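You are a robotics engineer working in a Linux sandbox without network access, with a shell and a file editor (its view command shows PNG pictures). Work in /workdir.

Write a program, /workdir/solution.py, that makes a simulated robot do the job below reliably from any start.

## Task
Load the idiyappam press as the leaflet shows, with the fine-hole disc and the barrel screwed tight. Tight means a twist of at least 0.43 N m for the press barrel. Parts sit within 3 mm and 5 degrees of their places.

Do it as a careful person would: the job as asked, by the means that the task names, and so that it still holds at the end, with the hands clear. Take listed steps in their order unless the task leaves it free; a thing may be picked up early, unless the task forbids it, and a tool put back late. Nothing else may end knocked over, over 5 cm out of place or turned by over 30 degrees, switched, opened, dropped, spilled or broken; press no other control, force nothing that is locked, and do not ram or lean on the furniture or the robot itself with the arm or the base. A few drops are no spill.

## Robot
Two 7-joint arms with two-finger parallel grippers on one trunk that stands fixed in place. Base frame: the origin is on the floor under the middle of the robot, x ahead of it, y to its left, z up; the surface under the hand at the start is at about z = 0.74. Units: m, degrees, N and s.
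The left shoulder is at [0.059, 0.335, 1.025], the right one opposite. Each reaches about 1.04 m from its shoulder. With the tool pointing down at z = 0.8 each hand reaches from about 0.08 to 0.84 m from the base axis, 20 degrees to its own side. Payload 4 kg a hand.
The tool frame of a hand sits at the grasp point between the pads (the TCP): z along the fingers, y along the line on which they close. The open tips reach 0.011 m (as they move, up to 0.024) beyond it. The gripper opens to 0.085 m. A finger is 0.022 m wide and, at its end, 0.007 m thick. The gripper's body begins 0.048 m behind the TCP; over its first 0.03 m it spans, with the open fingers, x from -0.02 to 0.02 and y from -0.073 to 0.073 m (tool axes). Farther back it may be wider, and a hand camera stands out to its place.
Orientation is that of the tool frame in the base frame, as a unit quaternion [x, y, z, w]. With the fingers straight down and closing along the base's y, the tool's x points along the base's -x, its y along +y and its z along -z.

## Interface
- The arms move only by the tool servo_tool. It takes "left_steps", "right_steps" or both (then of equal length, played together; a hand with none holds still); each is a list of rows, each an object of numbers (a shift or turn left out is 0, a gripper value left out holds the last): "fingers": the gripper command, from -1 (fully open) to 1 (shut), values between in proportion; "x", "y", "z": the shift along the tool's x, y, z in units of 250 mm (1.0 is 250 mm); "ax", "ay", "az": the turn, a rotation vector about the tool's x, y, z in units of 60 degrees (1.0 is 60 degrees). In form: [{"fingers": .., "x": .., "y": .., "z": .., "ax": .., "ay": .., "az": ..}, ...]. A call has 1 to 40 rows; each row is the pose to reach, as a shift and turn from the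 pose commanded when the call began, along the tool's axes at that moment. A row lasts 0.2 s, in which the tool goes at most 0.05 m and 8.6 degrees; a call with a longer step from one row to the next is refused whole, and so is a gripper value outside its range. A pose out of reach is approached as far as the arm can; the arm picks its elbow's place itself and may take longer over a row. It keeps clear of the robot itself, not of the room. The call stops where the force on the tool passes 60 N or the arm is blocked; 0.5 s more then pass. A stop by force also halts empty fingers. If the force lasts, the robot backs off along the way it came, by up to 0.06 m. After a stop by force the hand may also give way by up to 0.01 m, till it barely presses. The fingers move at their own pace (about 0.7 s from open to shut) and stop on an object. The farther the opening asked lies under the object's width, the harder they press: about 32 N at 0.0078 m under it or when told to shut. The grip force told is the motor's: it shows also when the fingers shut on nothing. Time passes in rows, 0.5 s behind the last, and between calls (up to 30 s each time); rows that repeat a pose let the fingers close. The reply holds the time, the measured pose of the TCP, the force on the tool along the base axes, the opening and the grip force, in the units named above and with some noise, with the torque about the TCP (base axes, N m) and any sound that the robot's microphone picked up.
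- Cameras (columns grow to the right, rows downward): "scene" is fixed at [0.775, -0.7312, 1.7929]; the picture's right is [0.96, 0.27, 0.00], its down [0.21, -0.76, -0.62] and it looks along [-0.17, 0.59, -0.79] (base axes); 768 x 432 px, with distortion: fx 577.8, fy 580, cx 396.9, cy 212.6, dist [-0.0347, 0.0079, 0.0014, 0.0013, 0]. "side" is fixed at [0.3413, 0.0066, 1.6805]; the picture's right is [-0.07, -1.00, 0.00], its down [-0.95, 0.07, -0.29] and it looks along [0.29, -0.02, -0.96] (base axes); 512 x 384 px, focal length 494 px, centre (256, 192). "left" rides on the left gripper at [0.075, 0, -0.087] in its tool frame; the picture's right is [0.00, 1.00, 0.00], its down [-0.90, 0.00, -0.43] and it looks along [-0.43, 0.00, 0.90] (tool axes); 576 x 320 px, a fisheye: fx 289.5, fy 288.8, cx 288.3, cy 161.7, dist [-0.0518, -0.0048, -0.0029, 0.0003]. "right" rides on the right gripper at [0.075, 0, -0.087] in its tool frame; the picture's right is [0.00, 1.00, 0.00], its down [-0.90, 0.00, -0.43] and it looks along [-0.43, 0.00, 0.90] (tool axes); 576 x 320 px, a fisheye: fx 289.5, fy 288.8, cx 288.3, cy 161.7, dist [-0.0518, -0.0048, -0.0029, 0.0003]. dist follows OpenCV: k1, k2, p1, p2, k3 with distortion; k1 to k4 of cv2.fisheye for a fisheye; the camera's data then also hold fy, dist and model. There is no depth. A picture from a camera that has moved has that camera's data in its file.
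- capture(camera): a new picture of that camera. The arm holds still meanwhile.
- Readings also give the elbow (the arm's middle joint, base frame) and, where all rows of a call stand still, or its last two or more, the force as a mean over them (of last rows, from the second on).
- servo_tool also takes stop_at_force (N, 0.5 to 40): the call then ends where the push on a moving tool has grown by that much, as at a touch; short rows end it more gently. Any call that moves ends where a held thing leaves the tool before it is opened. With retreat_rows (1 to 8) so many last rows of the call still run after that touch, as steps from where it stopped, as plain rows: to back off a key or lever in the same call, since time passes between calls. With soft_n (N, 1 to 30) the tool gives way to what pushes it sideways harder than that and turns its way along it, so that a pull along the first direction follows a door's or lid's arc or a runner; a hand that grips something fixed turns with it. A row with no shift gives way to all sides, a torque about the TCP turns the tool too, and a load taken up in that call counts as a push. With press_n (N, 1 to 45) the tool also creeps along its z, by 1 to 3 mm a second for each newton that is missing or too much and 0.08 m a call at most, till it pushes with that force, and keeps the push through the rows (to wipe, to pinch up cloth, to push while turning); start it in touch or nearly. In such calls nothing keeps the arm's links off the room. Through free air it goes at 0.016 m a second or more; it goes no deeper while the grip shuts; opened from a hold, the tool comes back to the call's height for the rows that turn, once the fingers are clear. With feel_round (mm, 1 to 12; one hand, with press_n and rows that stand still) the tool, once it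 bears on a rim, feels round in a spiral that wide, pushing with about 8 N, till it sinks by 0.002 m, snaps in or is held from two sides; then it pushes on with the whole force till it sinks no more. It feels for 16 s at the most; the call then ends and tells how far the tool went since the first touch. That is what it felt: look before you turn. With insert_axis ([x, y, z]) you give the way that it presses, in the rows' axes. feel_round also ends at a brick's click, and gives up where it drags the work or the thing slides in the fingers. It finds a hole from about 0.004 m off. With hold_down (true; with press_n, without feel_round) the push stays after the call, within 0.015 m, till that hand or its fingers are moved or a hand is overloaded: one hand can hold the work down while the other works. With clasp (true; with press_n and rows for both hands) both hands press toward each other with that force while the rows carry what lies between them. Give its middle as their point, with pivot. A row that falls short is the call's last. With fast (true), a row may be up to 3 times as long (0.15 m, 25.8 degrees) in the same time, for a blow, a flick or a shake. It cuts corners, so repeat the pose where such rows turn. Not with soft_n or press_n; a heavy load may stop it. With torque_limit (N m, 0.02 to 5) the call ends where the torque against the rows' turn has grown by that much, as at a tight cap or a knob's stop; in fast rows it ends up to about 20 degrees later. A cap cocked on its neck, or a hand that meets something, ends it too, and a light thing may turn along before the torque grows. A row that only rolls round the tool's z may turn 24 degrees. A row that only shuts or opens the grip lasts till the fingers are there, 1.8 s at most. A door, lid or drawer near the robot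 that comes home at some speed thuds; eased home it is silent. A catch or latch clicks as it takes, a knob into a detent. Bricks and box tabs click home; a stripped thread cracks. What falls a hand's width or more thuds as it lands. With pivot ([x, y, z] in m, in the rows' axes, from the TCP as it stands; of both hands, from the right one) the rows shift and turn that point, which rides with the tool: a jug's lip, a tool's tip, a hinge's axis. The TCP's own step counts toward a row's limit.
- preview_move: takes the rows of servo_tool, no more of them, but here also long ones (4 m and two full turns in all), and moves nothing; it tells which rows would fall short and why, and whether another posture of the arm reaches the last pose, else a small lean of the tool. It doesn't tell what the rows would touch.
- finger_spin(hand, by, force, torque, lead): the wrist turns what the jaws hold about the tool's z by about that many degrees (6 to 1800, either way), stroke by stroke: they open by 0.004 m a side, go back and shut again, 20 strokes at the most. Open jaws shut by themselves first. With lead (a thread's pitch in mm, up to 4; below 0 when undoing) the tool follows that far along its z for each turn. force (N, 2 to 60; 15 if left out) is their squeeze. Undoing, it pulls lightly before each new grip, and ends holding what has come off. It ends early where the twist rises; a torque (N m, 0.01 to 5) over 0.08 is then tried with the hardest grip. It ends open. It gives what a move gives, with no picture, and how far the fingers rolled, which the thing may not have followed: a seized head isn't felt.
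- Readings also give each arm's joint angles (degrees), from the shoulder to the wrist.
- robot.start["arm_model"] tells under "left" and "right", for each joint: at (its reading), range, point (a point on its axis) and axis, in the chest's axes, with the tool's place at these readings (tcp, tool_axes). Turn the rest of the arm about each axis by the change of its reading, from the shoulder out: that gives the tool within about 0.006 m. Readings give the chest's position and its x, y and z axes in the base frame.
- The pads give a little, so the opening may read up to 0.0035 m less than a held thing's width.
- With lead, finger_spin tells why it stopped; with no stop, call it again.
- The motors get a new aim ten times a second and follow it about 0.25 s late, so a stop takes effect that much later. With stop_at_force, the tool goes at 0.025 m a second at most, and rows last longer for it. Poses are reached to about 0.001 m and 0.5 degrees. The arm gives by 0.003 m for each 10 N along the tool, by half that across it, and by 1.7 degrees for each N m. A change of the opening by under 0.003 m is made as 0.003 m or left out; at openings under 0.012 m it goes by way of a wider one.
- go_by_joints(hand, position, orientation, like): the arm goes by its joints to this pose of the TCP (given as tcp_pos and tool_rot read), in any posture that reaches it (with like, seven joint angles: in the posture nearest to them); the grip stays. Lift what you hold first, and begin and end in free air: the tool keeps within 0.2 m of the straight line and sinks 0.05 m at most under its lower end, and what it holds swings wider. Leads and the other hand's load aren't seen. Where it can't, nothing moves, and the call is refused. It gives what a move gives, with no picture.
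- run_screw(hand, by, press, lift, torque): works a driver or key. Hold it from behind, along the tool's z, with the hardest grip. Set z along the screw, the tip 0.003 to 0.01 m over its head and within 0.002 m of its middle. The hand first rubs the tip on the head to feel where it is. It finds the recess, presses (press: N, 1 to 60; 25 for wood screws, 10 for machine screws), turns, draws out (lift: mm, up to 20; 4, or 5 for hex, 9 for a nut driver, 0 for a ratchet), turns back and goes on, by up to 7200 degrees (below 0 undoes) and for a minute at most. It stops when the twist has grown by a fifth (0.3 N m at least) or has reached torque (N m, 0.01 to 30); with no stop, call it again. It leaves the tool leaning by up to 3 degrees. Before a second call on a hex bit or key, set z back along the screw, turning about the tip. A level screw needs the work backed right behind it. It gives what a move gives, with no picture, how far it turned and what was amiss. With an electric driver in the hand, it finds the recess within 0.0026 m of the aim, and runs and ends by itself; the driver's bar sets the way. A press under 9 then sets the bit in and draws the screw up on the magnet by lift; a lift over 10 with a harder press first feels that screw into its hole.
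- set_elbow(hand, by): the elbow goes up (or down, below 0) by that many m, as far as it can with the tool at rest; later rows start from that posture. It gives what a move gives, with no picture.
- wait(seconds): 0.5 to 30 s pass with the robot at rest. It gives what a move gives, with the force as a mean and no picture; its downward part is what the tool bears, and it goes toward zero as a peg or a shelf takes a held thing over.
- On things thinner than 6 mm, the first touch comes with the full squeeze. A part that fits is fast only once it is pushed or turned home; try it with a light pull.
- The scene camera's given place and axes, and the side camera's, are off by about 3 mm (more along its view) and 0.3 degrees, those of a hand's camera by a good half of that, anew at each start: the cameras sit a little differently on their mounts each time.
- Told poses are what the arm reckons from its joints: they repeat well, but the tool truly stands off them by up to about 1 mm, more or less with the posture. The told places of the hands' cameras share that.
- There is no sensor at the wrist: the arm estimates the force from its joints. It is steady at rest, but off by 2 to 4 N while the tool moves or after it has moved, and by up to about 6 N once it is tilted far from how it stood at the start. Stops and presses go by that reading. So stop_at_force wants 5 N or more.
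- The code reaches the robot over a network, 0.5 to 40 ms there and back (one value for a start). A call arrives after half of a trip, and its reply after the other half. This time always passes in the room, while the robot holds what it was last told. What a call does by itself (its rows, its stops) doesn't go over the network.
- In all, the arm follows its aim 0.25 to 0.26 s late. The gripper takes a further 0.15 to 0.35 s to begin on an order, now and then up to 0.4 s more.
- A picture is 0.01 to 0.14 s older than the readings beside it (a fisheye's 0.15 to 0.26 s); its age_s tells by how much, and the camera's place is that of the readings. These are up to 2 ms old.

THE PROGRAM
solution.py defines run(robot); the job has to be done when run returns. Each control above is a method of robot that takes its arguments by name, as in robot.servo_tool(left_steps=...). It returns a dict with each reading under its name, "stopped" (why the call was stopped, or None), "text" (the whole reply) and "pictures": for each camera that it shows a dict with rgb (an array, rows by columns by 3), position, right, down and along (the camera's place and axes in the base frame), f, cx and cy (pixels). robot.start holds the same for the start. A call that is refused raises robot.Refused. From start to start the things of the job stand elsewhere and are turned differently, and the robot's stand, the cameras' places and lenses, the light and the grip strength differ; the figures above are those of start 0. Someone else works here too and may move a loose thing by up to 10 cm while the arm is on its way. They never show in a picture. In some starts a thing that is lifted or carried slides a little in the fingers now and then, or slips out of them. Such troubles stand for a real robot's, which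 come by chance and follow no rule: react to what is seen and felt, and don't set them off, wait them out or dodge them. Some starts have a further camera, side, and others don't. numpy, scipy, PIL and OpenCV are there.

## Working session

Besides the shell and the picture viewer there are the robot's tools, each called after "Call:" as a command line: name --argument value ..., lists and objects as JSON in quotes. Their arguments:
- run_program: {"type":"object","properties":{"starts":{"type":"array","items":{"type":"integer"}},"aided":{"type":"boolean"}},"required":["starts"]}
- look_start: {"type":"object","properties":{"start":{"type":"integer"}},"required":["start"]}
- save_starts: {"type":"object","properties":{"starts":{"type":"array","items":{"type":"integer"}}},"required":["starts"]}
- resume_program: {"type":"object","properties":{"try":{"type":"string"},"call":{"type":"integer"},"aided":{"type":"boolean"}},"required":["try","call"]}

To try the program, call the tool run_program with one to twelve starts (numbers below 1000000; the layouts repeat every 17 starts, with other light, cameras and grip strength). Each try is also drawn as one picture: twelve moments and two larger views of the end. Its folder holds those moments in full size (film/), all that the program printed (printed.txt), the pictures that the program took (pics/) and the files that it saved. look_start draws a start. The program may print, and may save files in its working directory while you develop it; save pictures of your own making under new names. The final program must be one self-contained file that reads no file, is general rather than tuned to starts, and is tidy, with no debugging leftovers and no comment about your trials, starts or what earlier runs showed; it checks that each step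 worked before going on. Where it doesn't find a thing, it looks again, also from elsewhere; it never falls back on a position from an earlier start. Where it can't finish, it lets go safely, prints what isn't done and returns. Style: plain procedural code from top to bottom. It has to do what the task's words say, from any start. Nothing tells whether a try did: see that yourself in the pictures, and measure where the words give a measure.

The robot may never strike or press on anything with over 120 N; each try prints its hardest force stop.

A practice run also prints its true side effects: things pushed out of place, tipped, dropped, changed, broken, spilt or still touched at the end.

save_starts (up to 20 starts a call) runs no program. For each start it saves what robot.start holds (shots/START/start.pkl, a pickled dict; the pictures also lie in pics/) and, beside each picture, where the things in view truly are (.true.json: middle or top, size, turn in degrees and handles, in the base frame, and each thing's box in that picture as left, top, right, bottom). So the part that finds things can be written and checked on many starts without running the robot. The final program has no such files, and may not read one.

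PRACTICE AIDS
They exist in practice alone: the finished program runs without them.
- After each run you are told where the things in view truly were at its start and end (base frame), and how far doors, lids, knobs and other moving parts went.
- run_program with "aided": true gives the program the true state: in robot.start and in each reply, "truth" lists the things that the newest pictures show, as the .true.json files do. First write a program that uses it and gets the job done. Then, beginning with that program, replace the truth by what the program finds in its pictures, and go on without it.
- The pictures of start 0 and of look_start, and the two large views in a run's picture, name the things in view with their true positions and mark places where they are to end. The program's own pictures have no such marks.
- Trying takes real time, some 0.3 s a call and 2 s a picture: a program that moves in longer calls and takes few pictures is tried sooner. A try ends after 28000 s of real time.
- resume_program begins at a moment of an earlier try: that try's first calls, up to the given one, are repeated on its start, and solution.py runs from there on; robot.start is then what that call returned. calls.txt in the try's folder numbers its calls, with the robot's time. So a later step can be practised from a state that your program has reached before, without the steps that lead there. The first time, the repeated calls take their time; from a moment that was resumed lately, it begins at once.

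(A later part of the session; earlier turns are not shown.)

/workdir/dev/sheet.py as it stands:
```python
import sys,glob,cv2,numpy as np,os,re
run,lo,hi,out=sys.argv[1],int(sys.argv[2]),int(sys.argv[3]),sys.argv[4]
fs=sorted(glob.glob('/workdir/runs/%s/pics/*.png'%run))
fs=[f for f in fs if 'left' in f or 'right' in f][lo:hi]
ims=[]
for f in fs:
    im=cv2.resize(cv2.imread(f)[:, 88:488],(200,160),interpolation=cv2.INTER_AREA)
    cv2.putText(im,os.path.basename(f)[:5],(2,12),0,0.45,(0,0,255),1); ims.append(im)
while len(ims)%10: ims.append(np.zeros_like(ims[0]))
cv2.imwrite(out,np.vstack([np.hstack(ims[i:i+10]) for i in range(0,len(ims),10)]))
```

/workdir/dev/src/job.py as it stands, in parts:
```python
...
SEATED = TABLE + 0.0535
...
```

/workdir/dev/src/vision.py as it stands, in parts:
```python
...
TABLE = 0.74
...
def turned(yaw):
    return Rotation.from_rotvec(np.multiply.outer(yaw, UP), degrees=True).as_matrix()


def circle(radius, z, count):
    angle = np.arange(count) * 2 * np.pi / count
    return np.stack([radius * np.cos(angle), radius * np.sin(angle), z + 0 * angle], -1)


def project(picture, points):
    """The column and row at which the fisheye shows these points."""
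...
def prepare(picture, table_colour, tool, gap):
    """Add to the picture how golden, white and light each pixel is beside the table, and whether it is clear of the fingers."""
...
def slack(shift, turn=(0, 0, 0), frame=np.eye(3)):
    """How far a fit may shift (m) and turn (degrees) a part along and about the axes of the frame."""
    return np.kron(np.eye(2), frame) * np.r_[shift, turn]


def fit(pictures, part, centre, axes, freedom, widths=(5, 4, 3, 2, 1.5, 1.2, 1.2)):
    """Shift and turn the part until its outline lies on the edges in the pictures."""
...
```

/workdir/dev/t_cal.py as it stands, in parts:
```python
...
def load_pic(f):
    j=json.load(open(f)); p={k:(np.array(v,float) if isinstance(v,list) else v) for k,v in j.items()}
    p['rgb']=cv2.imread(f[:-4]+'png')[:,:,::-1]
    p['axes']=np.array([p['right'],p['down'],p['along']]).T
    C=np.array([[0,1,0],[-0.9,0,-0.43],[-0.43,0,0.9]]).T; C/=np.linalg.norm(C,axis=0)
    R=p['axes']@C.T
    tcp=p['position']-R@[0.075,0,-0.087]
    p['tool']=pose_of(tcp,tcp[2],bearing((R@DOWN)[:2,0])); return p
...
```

```bash
cd /workdir; timeout 100 python dev/t_doughoff.py 2>&1 | tail -30; sed -n 1,60p dev/t_bore.py; python dev/sheet.py 085_start294 24 64 dev/a.png; python dev/sheet.py 085_start294 99 119 dev/b.png; python dev/sheet.py 085_start290 27 67 dev/c.png; python dev/sheet.py 085_start287 4 34 dev/d.png; python dev/sheet.py 085_start289 49 99 dev/e.png; python - <<'E'
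import cv2,numpy as np
def st(fs,out):
    ims=[]
    for f in fs:
        a=cv2.imread('/workdir/dev/'+f); ims+=[a,np.full((10,a.shape[1],3),255,np.uint8)]
    cv2.imwrite('/workdir/dev/'+out,np.vstack(ims))
st(['a.png','b.png'],'s294.png'); st(['c.png','d.png'],'s290_287.png')
E
```

```text
128
81
run 53.59±2.45 dx -0.19±0.79 dy 0.38±0.92 pressx 0.06±0.61 pressy -0.01±0.63 hx -0.15±0.84 hy -0.09±0.61 hz -0.85±0.88 footx -0.08±1.02 footy -0.18±0.64 tilt 0.78±0.83 ttilt 0.86±0.94 ox -1.18±0.80 oy -0.17±0.46 oz 19.40±1.09
47
run 66.32±5.96 dx 0.11±1.02 dy 0.60±0.84 pressx -0.10±0.69 pressy 0.09±0.64 hx -0.57±0.87 hy -0.05±0.69 hz -0.67±0.93 footx -0.49±0.99 footy -0.15±0.71 tilt 0.53±0.41 ttilt 0.68±0.51 ox -0.92±0.87 oy -0.36±0.57 oz 19.61±1.13
x [-0.22  0.49 -0.55 -0.31] 0.7630191697108818
y [ 0.41  0.19 -0.16 -0.42] 0.8900687337838603
[[50.  -1.   2.   0.2 -0.7 -1.4  0.1  0.4 -0.3 -0.6  2.9  0.  -0.5 -0.3 17.6]
 [50.  -1.   2.   1.2  0.4 -0.5 -0.  -0.7  0.2 -0.7  2.1  1.  -0.1  0.3 19.1]
 [50.  -2.  -1.  -0.  -1.3  0.8 -0.5 -1.3  0.8 -0.5  0.1  1.  -2.4  0.4 19.8]
 [50.   1.   2.  -0.1  0.9  0.1  0.   0.   0.1 -0.3  0.7  0.  -0.6 -0.8 17.9]
 [51.   1.   2.   0.1  0.2 -0.3  0.4 -1.4 -0.4  0.3  0.3  1.  -1.  -0.6 19.1]
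 [54.  -2.   1.  -0.1  0.7  0.2  0.6 -0.9  0.6  0.4  1.1  1.  -0.4  0.1 18.5]
 [54.  -1.   2.  -0.1 -0.2  0.4 -0.5 -0.2  0.5 -0.5  0.3  1.  -0.9  0.1 18. ]
 [56.   1.   2.  -0.7  1.1 -1.9  0.3 -0.3 -2.3  0.3  0.8  1.  -0.8 -0.7 20. ]
 [57.   1.   3.   0.   0.7 -2.  -0.8  0.6 -1.9 -1.   0.3  1.   0.2 -0.6 18.5]
 [58.  -2.   1.  -1.   0.9 -0.8  0.6 -1.9 -0.7  0.6  0.2  1.  -0.9 -0.2 21.1]
 [63.   2.   2.   0.3 -0.5  0.4 -0.4 -0.4  0.5 -0.7  0.8  0.  -1.  -0.3 19.6]
 [71.   2.   2.   1.   1.  -1.3  1.2  1.2 -1.2  1.1  0.4  1.   0.5 -0.4 17.3]
 [71.   2.   2.   0.6  0.7 -1.5  0.2  0.5 -1.7  0.2  0.5  1.  -0.4 -0.6 18.4]
 [72.   1.   2.   0.6 -0.5 -1.1  0.  -0.7 -1.  -0.1  0.3  1.  -0.6 -0.6 19.1]
 [72.   1.   2.   0.6  0.  -0.5  0.1 -0.1 -0.5 -0.   0.3  1.  -0.9 -0.6 18.9]]
import glob,json,os,cv2,numpy as np
exec(open('/workdir/dev/t_cal.py').read().split('for d in sorted')[0])
tiles=[]
for run,xy,yaw,true in (('246',(0.454,-0.003),125,(2,2)),('244',(0.458,-0.002),122,(0,2)),('245',(0.456,-0.001),125,(0,0)),('242',(0.46,-0.004),123,(0,1)),('238',(0.458,-0.008),118,(-1,-1))):
    ps=[(f,load_pic(f)) for f in sorted(glob.glob('/workdir/runs/077_start%s/pics/*_right.json'%run))[1:]]
    p0=ps[0][1]; strip=np.stack(np.meshgrid(np.linspace(0.42,0.47,8),np.linspace(0.1,-0.2,30),[TABLE]),-1)
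    u,v=(w.round().astype(int).ravel() for w in project(p0,strip)); T=np.median(p0['rgb'][v.clip(0,319),u.clip(0,575)],0)
    f,p=[(f,p) for f,p in ps if int(os.path.basename(f)[:3])>300 and 0.89<p['tool'][2]<0.91 and np.linalg.norm(p['tool'][:2]-xy)<0.04][0]
    prepare(p,T,p['tool'],0.043)
    c,a=fit([p],'press',np.r_[xy,SEATED],turned(yaw),slack((0.005,0.005,0),(0,0,5)))
    g=np.stack(np.meshgrid(np.linspace(-0.03,0.03,300),np.linspace(0.03,-0.03,300),[0.0]),-1)[:,:,0]+np.r_[c[:2],0.797]
    u,v=project(p,g); im=cv2.remap(np.ascontiguousarray(p['rgb'][:,:,::-1]),u.astype('f4'),v.astype('f4'),cv2.INTER_CUBIC)
    im=np.clip(im*4.0,0,255).astype(np.uint8)
    for r,col in ((0.0185,(0,255,0)),(0.0215,(0,0,255))):
        for t in range(0,360,12): cv2.circle(im,(int(150+r*5000*np.cos(np.radians(t))),int(150+r*5000*np.sin(np.radians(t)))),1,col,-1)
    cv2.putText(im,'%s %s %s'%(run,os.path.basename(f)[:3],true),(4,14),0,0.5,(255,0,0),2); tiles.append(im)
top=np.hstack(tiles)
rows=[]
for run,lo,hi in (('236',24,52),('237',70,100),('239',72,100),('243',58,90),('247',17,36),('247',160,196),('247',425,458)):
    fs=[f for f in sorted(glob.glob('/workdir/runs/077_start%s/pics/*.png'%run)) if lo<=int(os.path.basename(f)[:3])<=hi][:10]
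    ims=[]
    for f in fs:
        im=cv2.resize(cv2.imread(f)[:,88:488],(150,120),interpolation=cv2.INTER_AREA); cv2.putText(im,run+' '+os.path.basename(f)[:5],(2,12),0,0.45,(0,0,255),1); ims.append(im)
    while len(ims)<10: ims.append(np.zeros((120,150,3),np.uint8))
    rows.append(np.hstack(ims))
cv2.imwrite('/workdir/dev/tmp.png',np.vstack([top]+rows))
```

View /workdir/dev/s294.png

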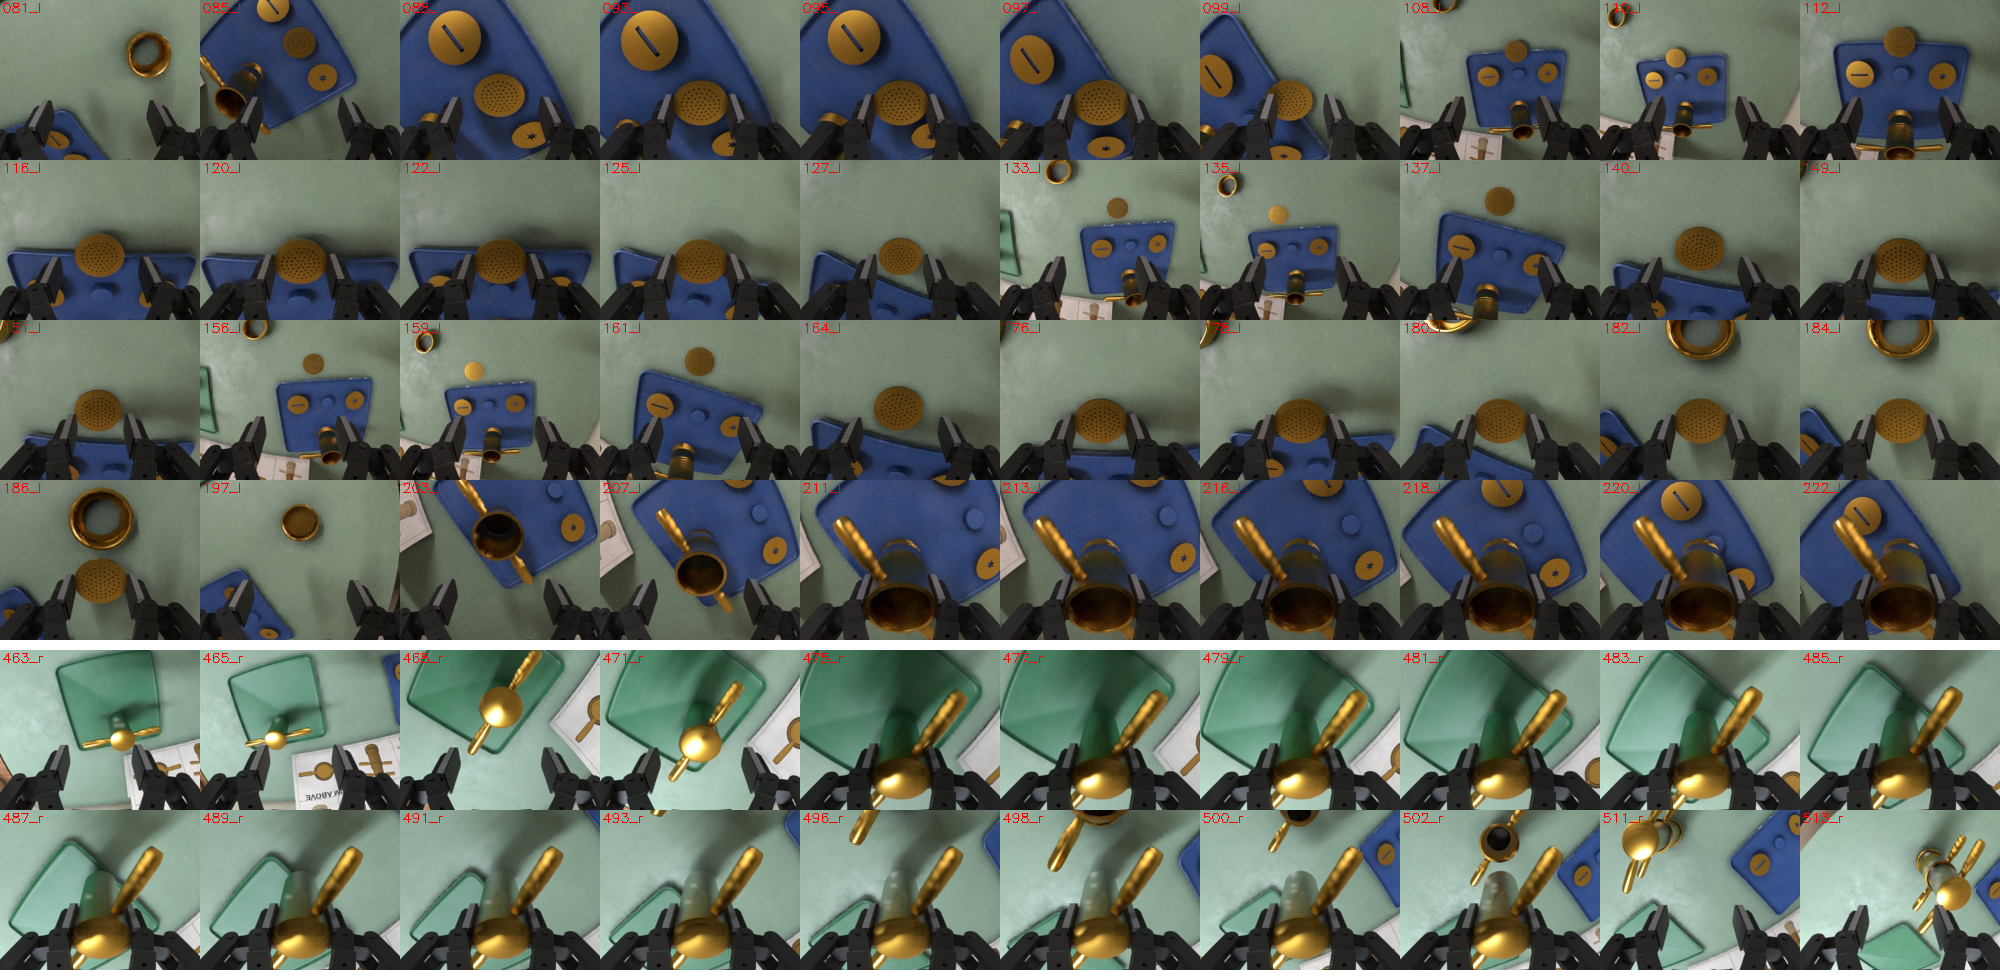

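View /workdir/dev/s290_287.png

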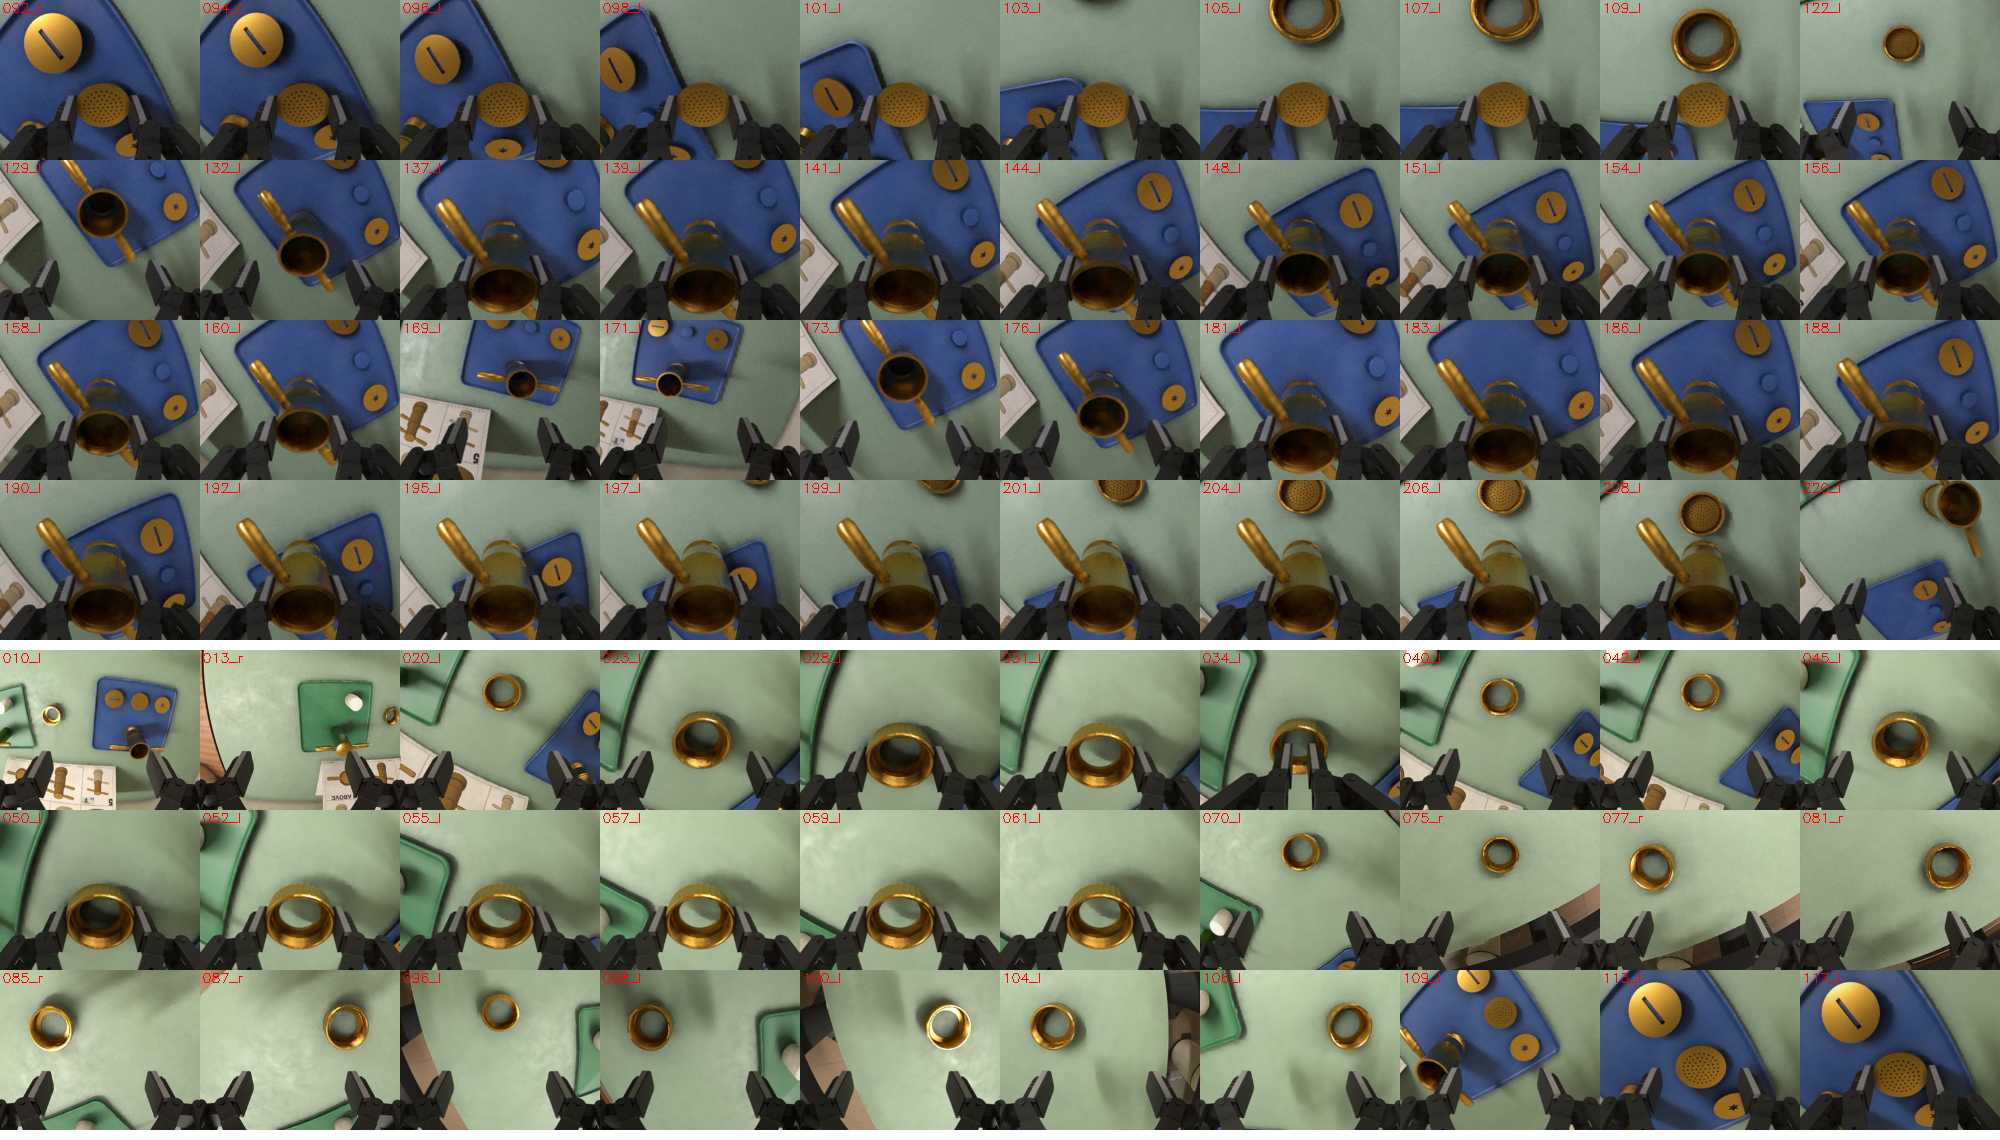

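View /workdir/dev/e.png

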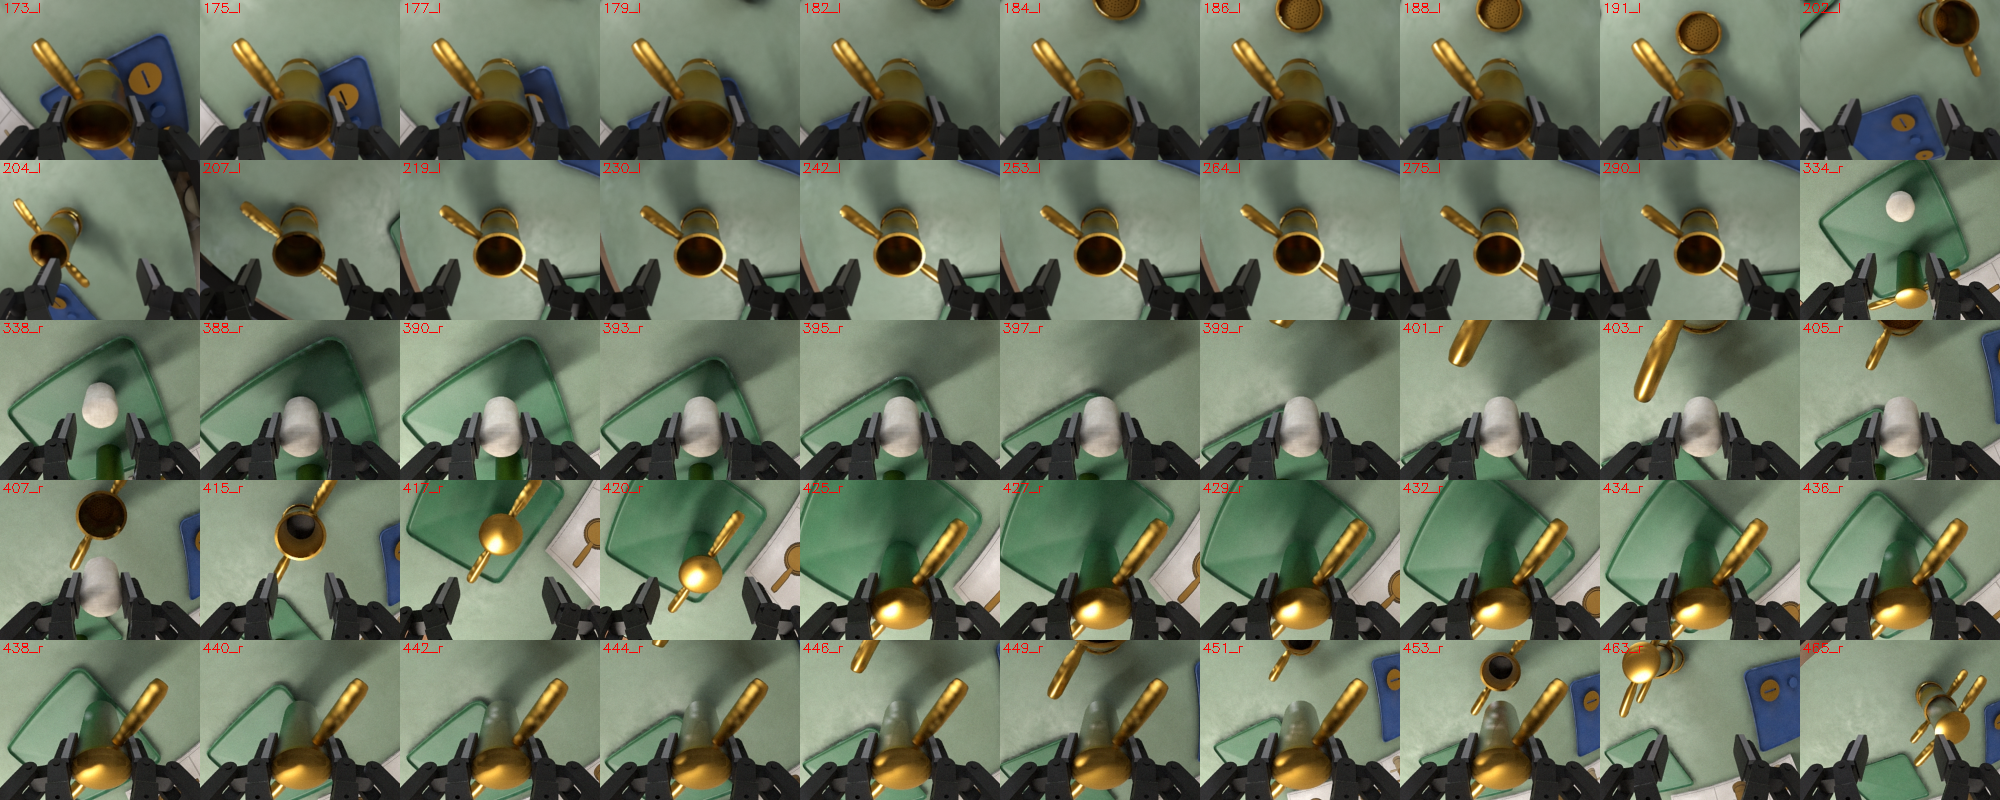

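```bash
cd /workdir; cat > dev/t_bore2.py <<'E'
import glob,json,os,cv2,numpy as np
exec(open('/workdir/dev/t_cal.py').read().split('for d in sorted')[0])
tiles=[]
for run,xy,yaw,true in (('286',(0.456,-0.002),132,(0,3)),('287',(0.467,-0.009),128,(1,2)),('285',(0.457,-0.001),128,(0,0)),('293',(0.463,-0.002),120,(0,0)),('295',(0.467,-0.014),119,(0,0))):
    ps=[(f,load_pic(f)) for f in sorted(glob.glob('/workdir/runs/085_start%s/pics/*_right.json'%run))[1:]]
    p0=ps[0][1]; strip=np.stack(np.meshgrid(np.linspace(0.42,0.47,8),np.linspace(0.1,-0.2,30),[TABLE]),-1)
    u,v=(w.round().astype(int).ravel() for w in project(p0,strip)); T=np.median(p0['rgb'][v.clip(0,319),u.clip(0,575)],0)
    f,p=[(f,p) for f,p in ps if int(os.path.basename(f)[:3])>300 and 0.89<p['tool'][2]<0.91 and np.linalg.norm(p['tool'][:2]-xy)<0.04][0]
    prepare(p,T,p['tool'],0.043)
    c,a=fit([p],'press',np.r_[xy,SEATED],turned(yaw),slack((0.005,0.005,0),(0,0,5)))
    g=np.stack(np.meshgrid(np.linspace(-0.03,0.03,400),np.linspace(0.03,-0.03,400),[0.0]),-1)[:,:,0]+np.r_[c[:2],0.797]
    u,v=project(p,g); im=cv2.remap(np.ascontiguousarray(p['rgb'][:,:,::-1]),u.astype('f4'),v.astype('f4'),cv2.INTER_CUBIC)
    im=np.clip(im*4.0,0,255).astype(np.uint8)
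    for r,col in ((0.0185,(0,255,0)),(0.0215,(0,0,255))):
        for t in range(0,360,12): cv2.circle(im,(int(200+r*6667*np.cos(np.radians(t))),int(200+r*6667*np.sin(np.radians(t)))),1,col,-1)
    cv2.putText(im,'%s %s %s'%(run,os.path.basename(f)[:3],true),(4,14),0,0.5,(255,0,0),2); tiles.append(im)
cv2.imwrite('/workdir/dev/tmp.png',np.vstack([np.hstack(tiles),cv2.imread('/workdir/dev/b.png')]))
E
python dev/sheet.py 085_start294 91 101 dev/b.png; python dev/t_bore2.py
```

```text
(no output)
```

View /workdir/dev/tmp.png

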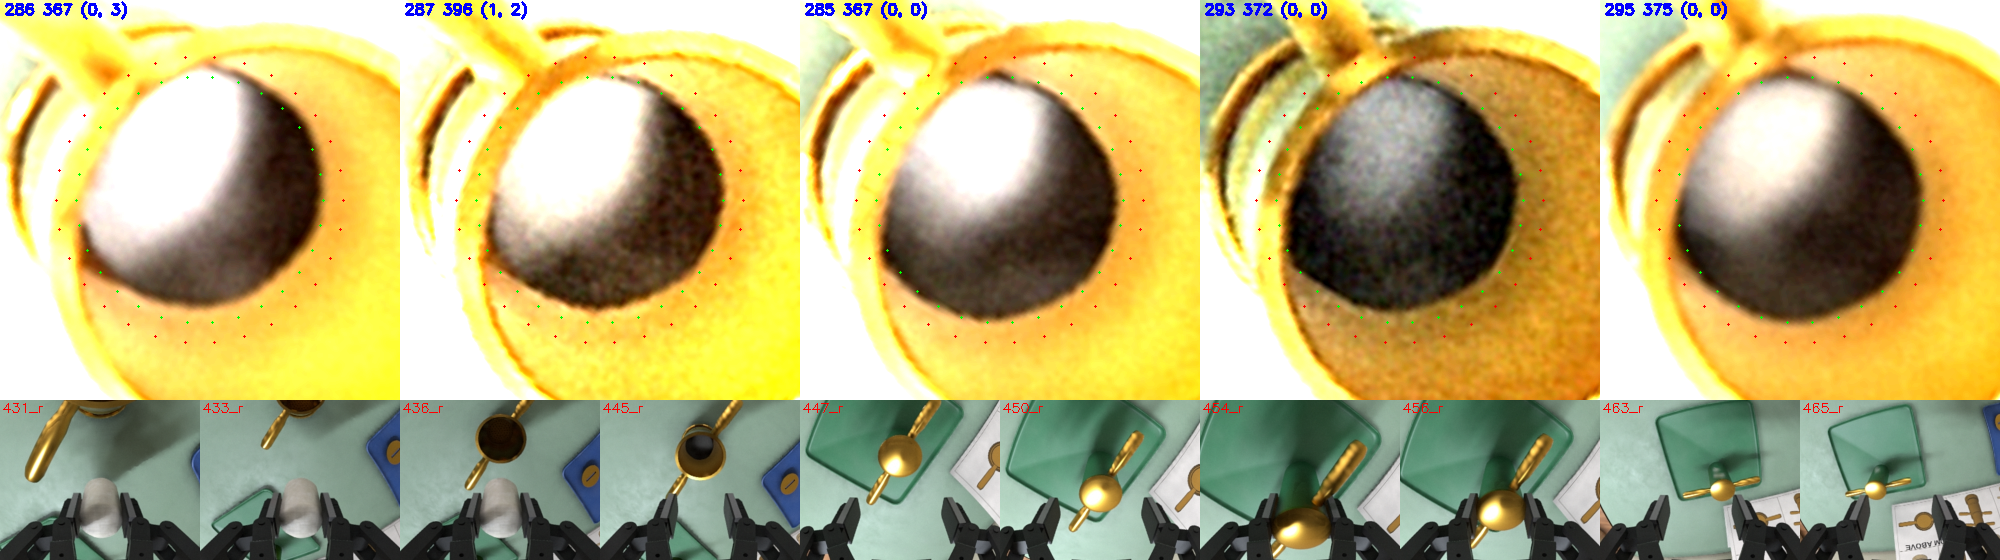

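View /workdir/runs/085_start294/film.png

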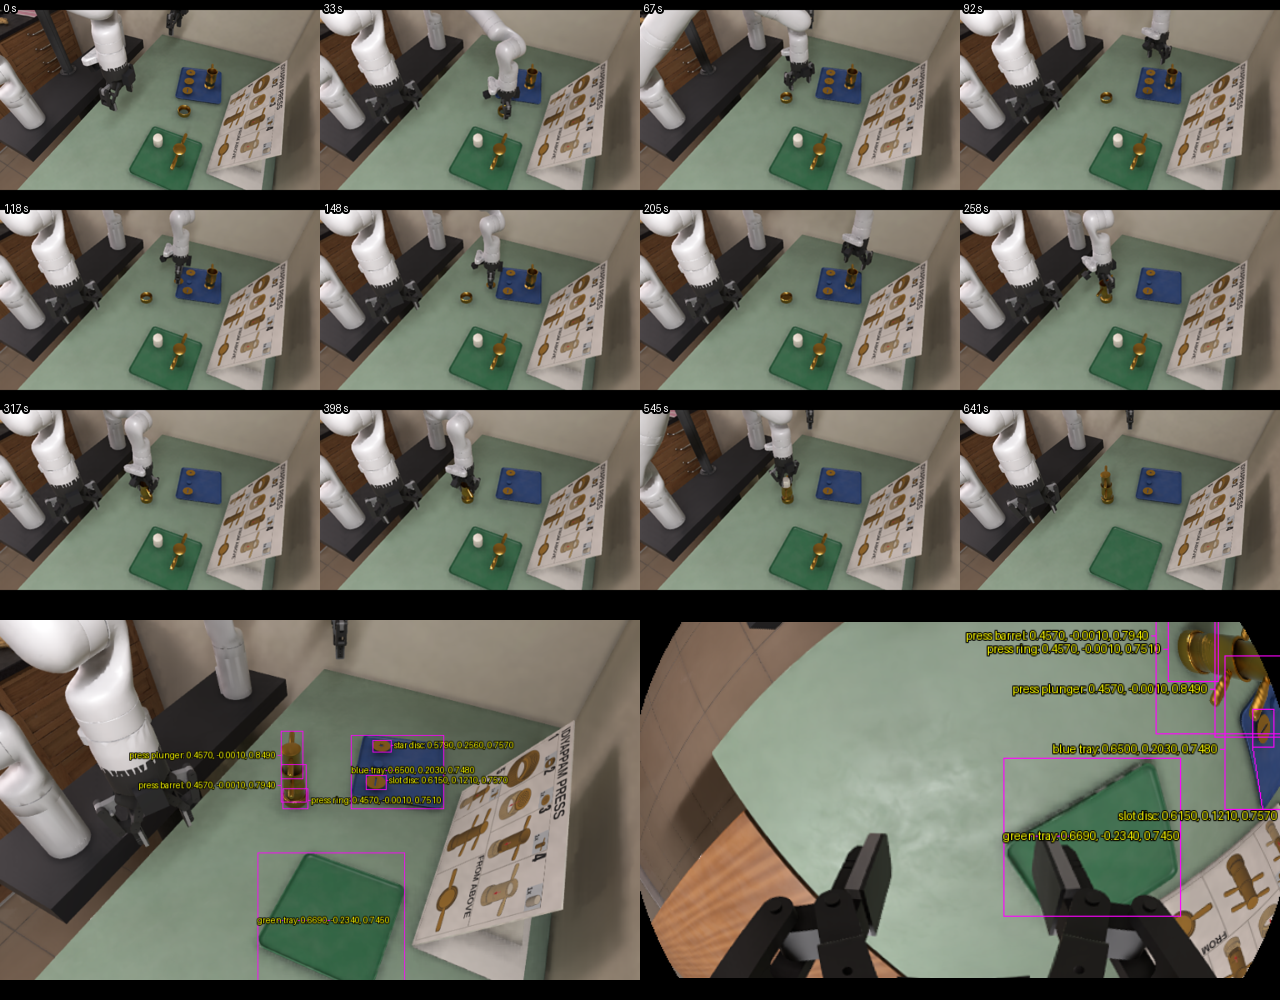

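```bash
cd /workdir; cmp solution.py runs/085_start295/solution.py && echo "solution.py is the file that was tried"
```

```text
solution.py is the file that was tried
```

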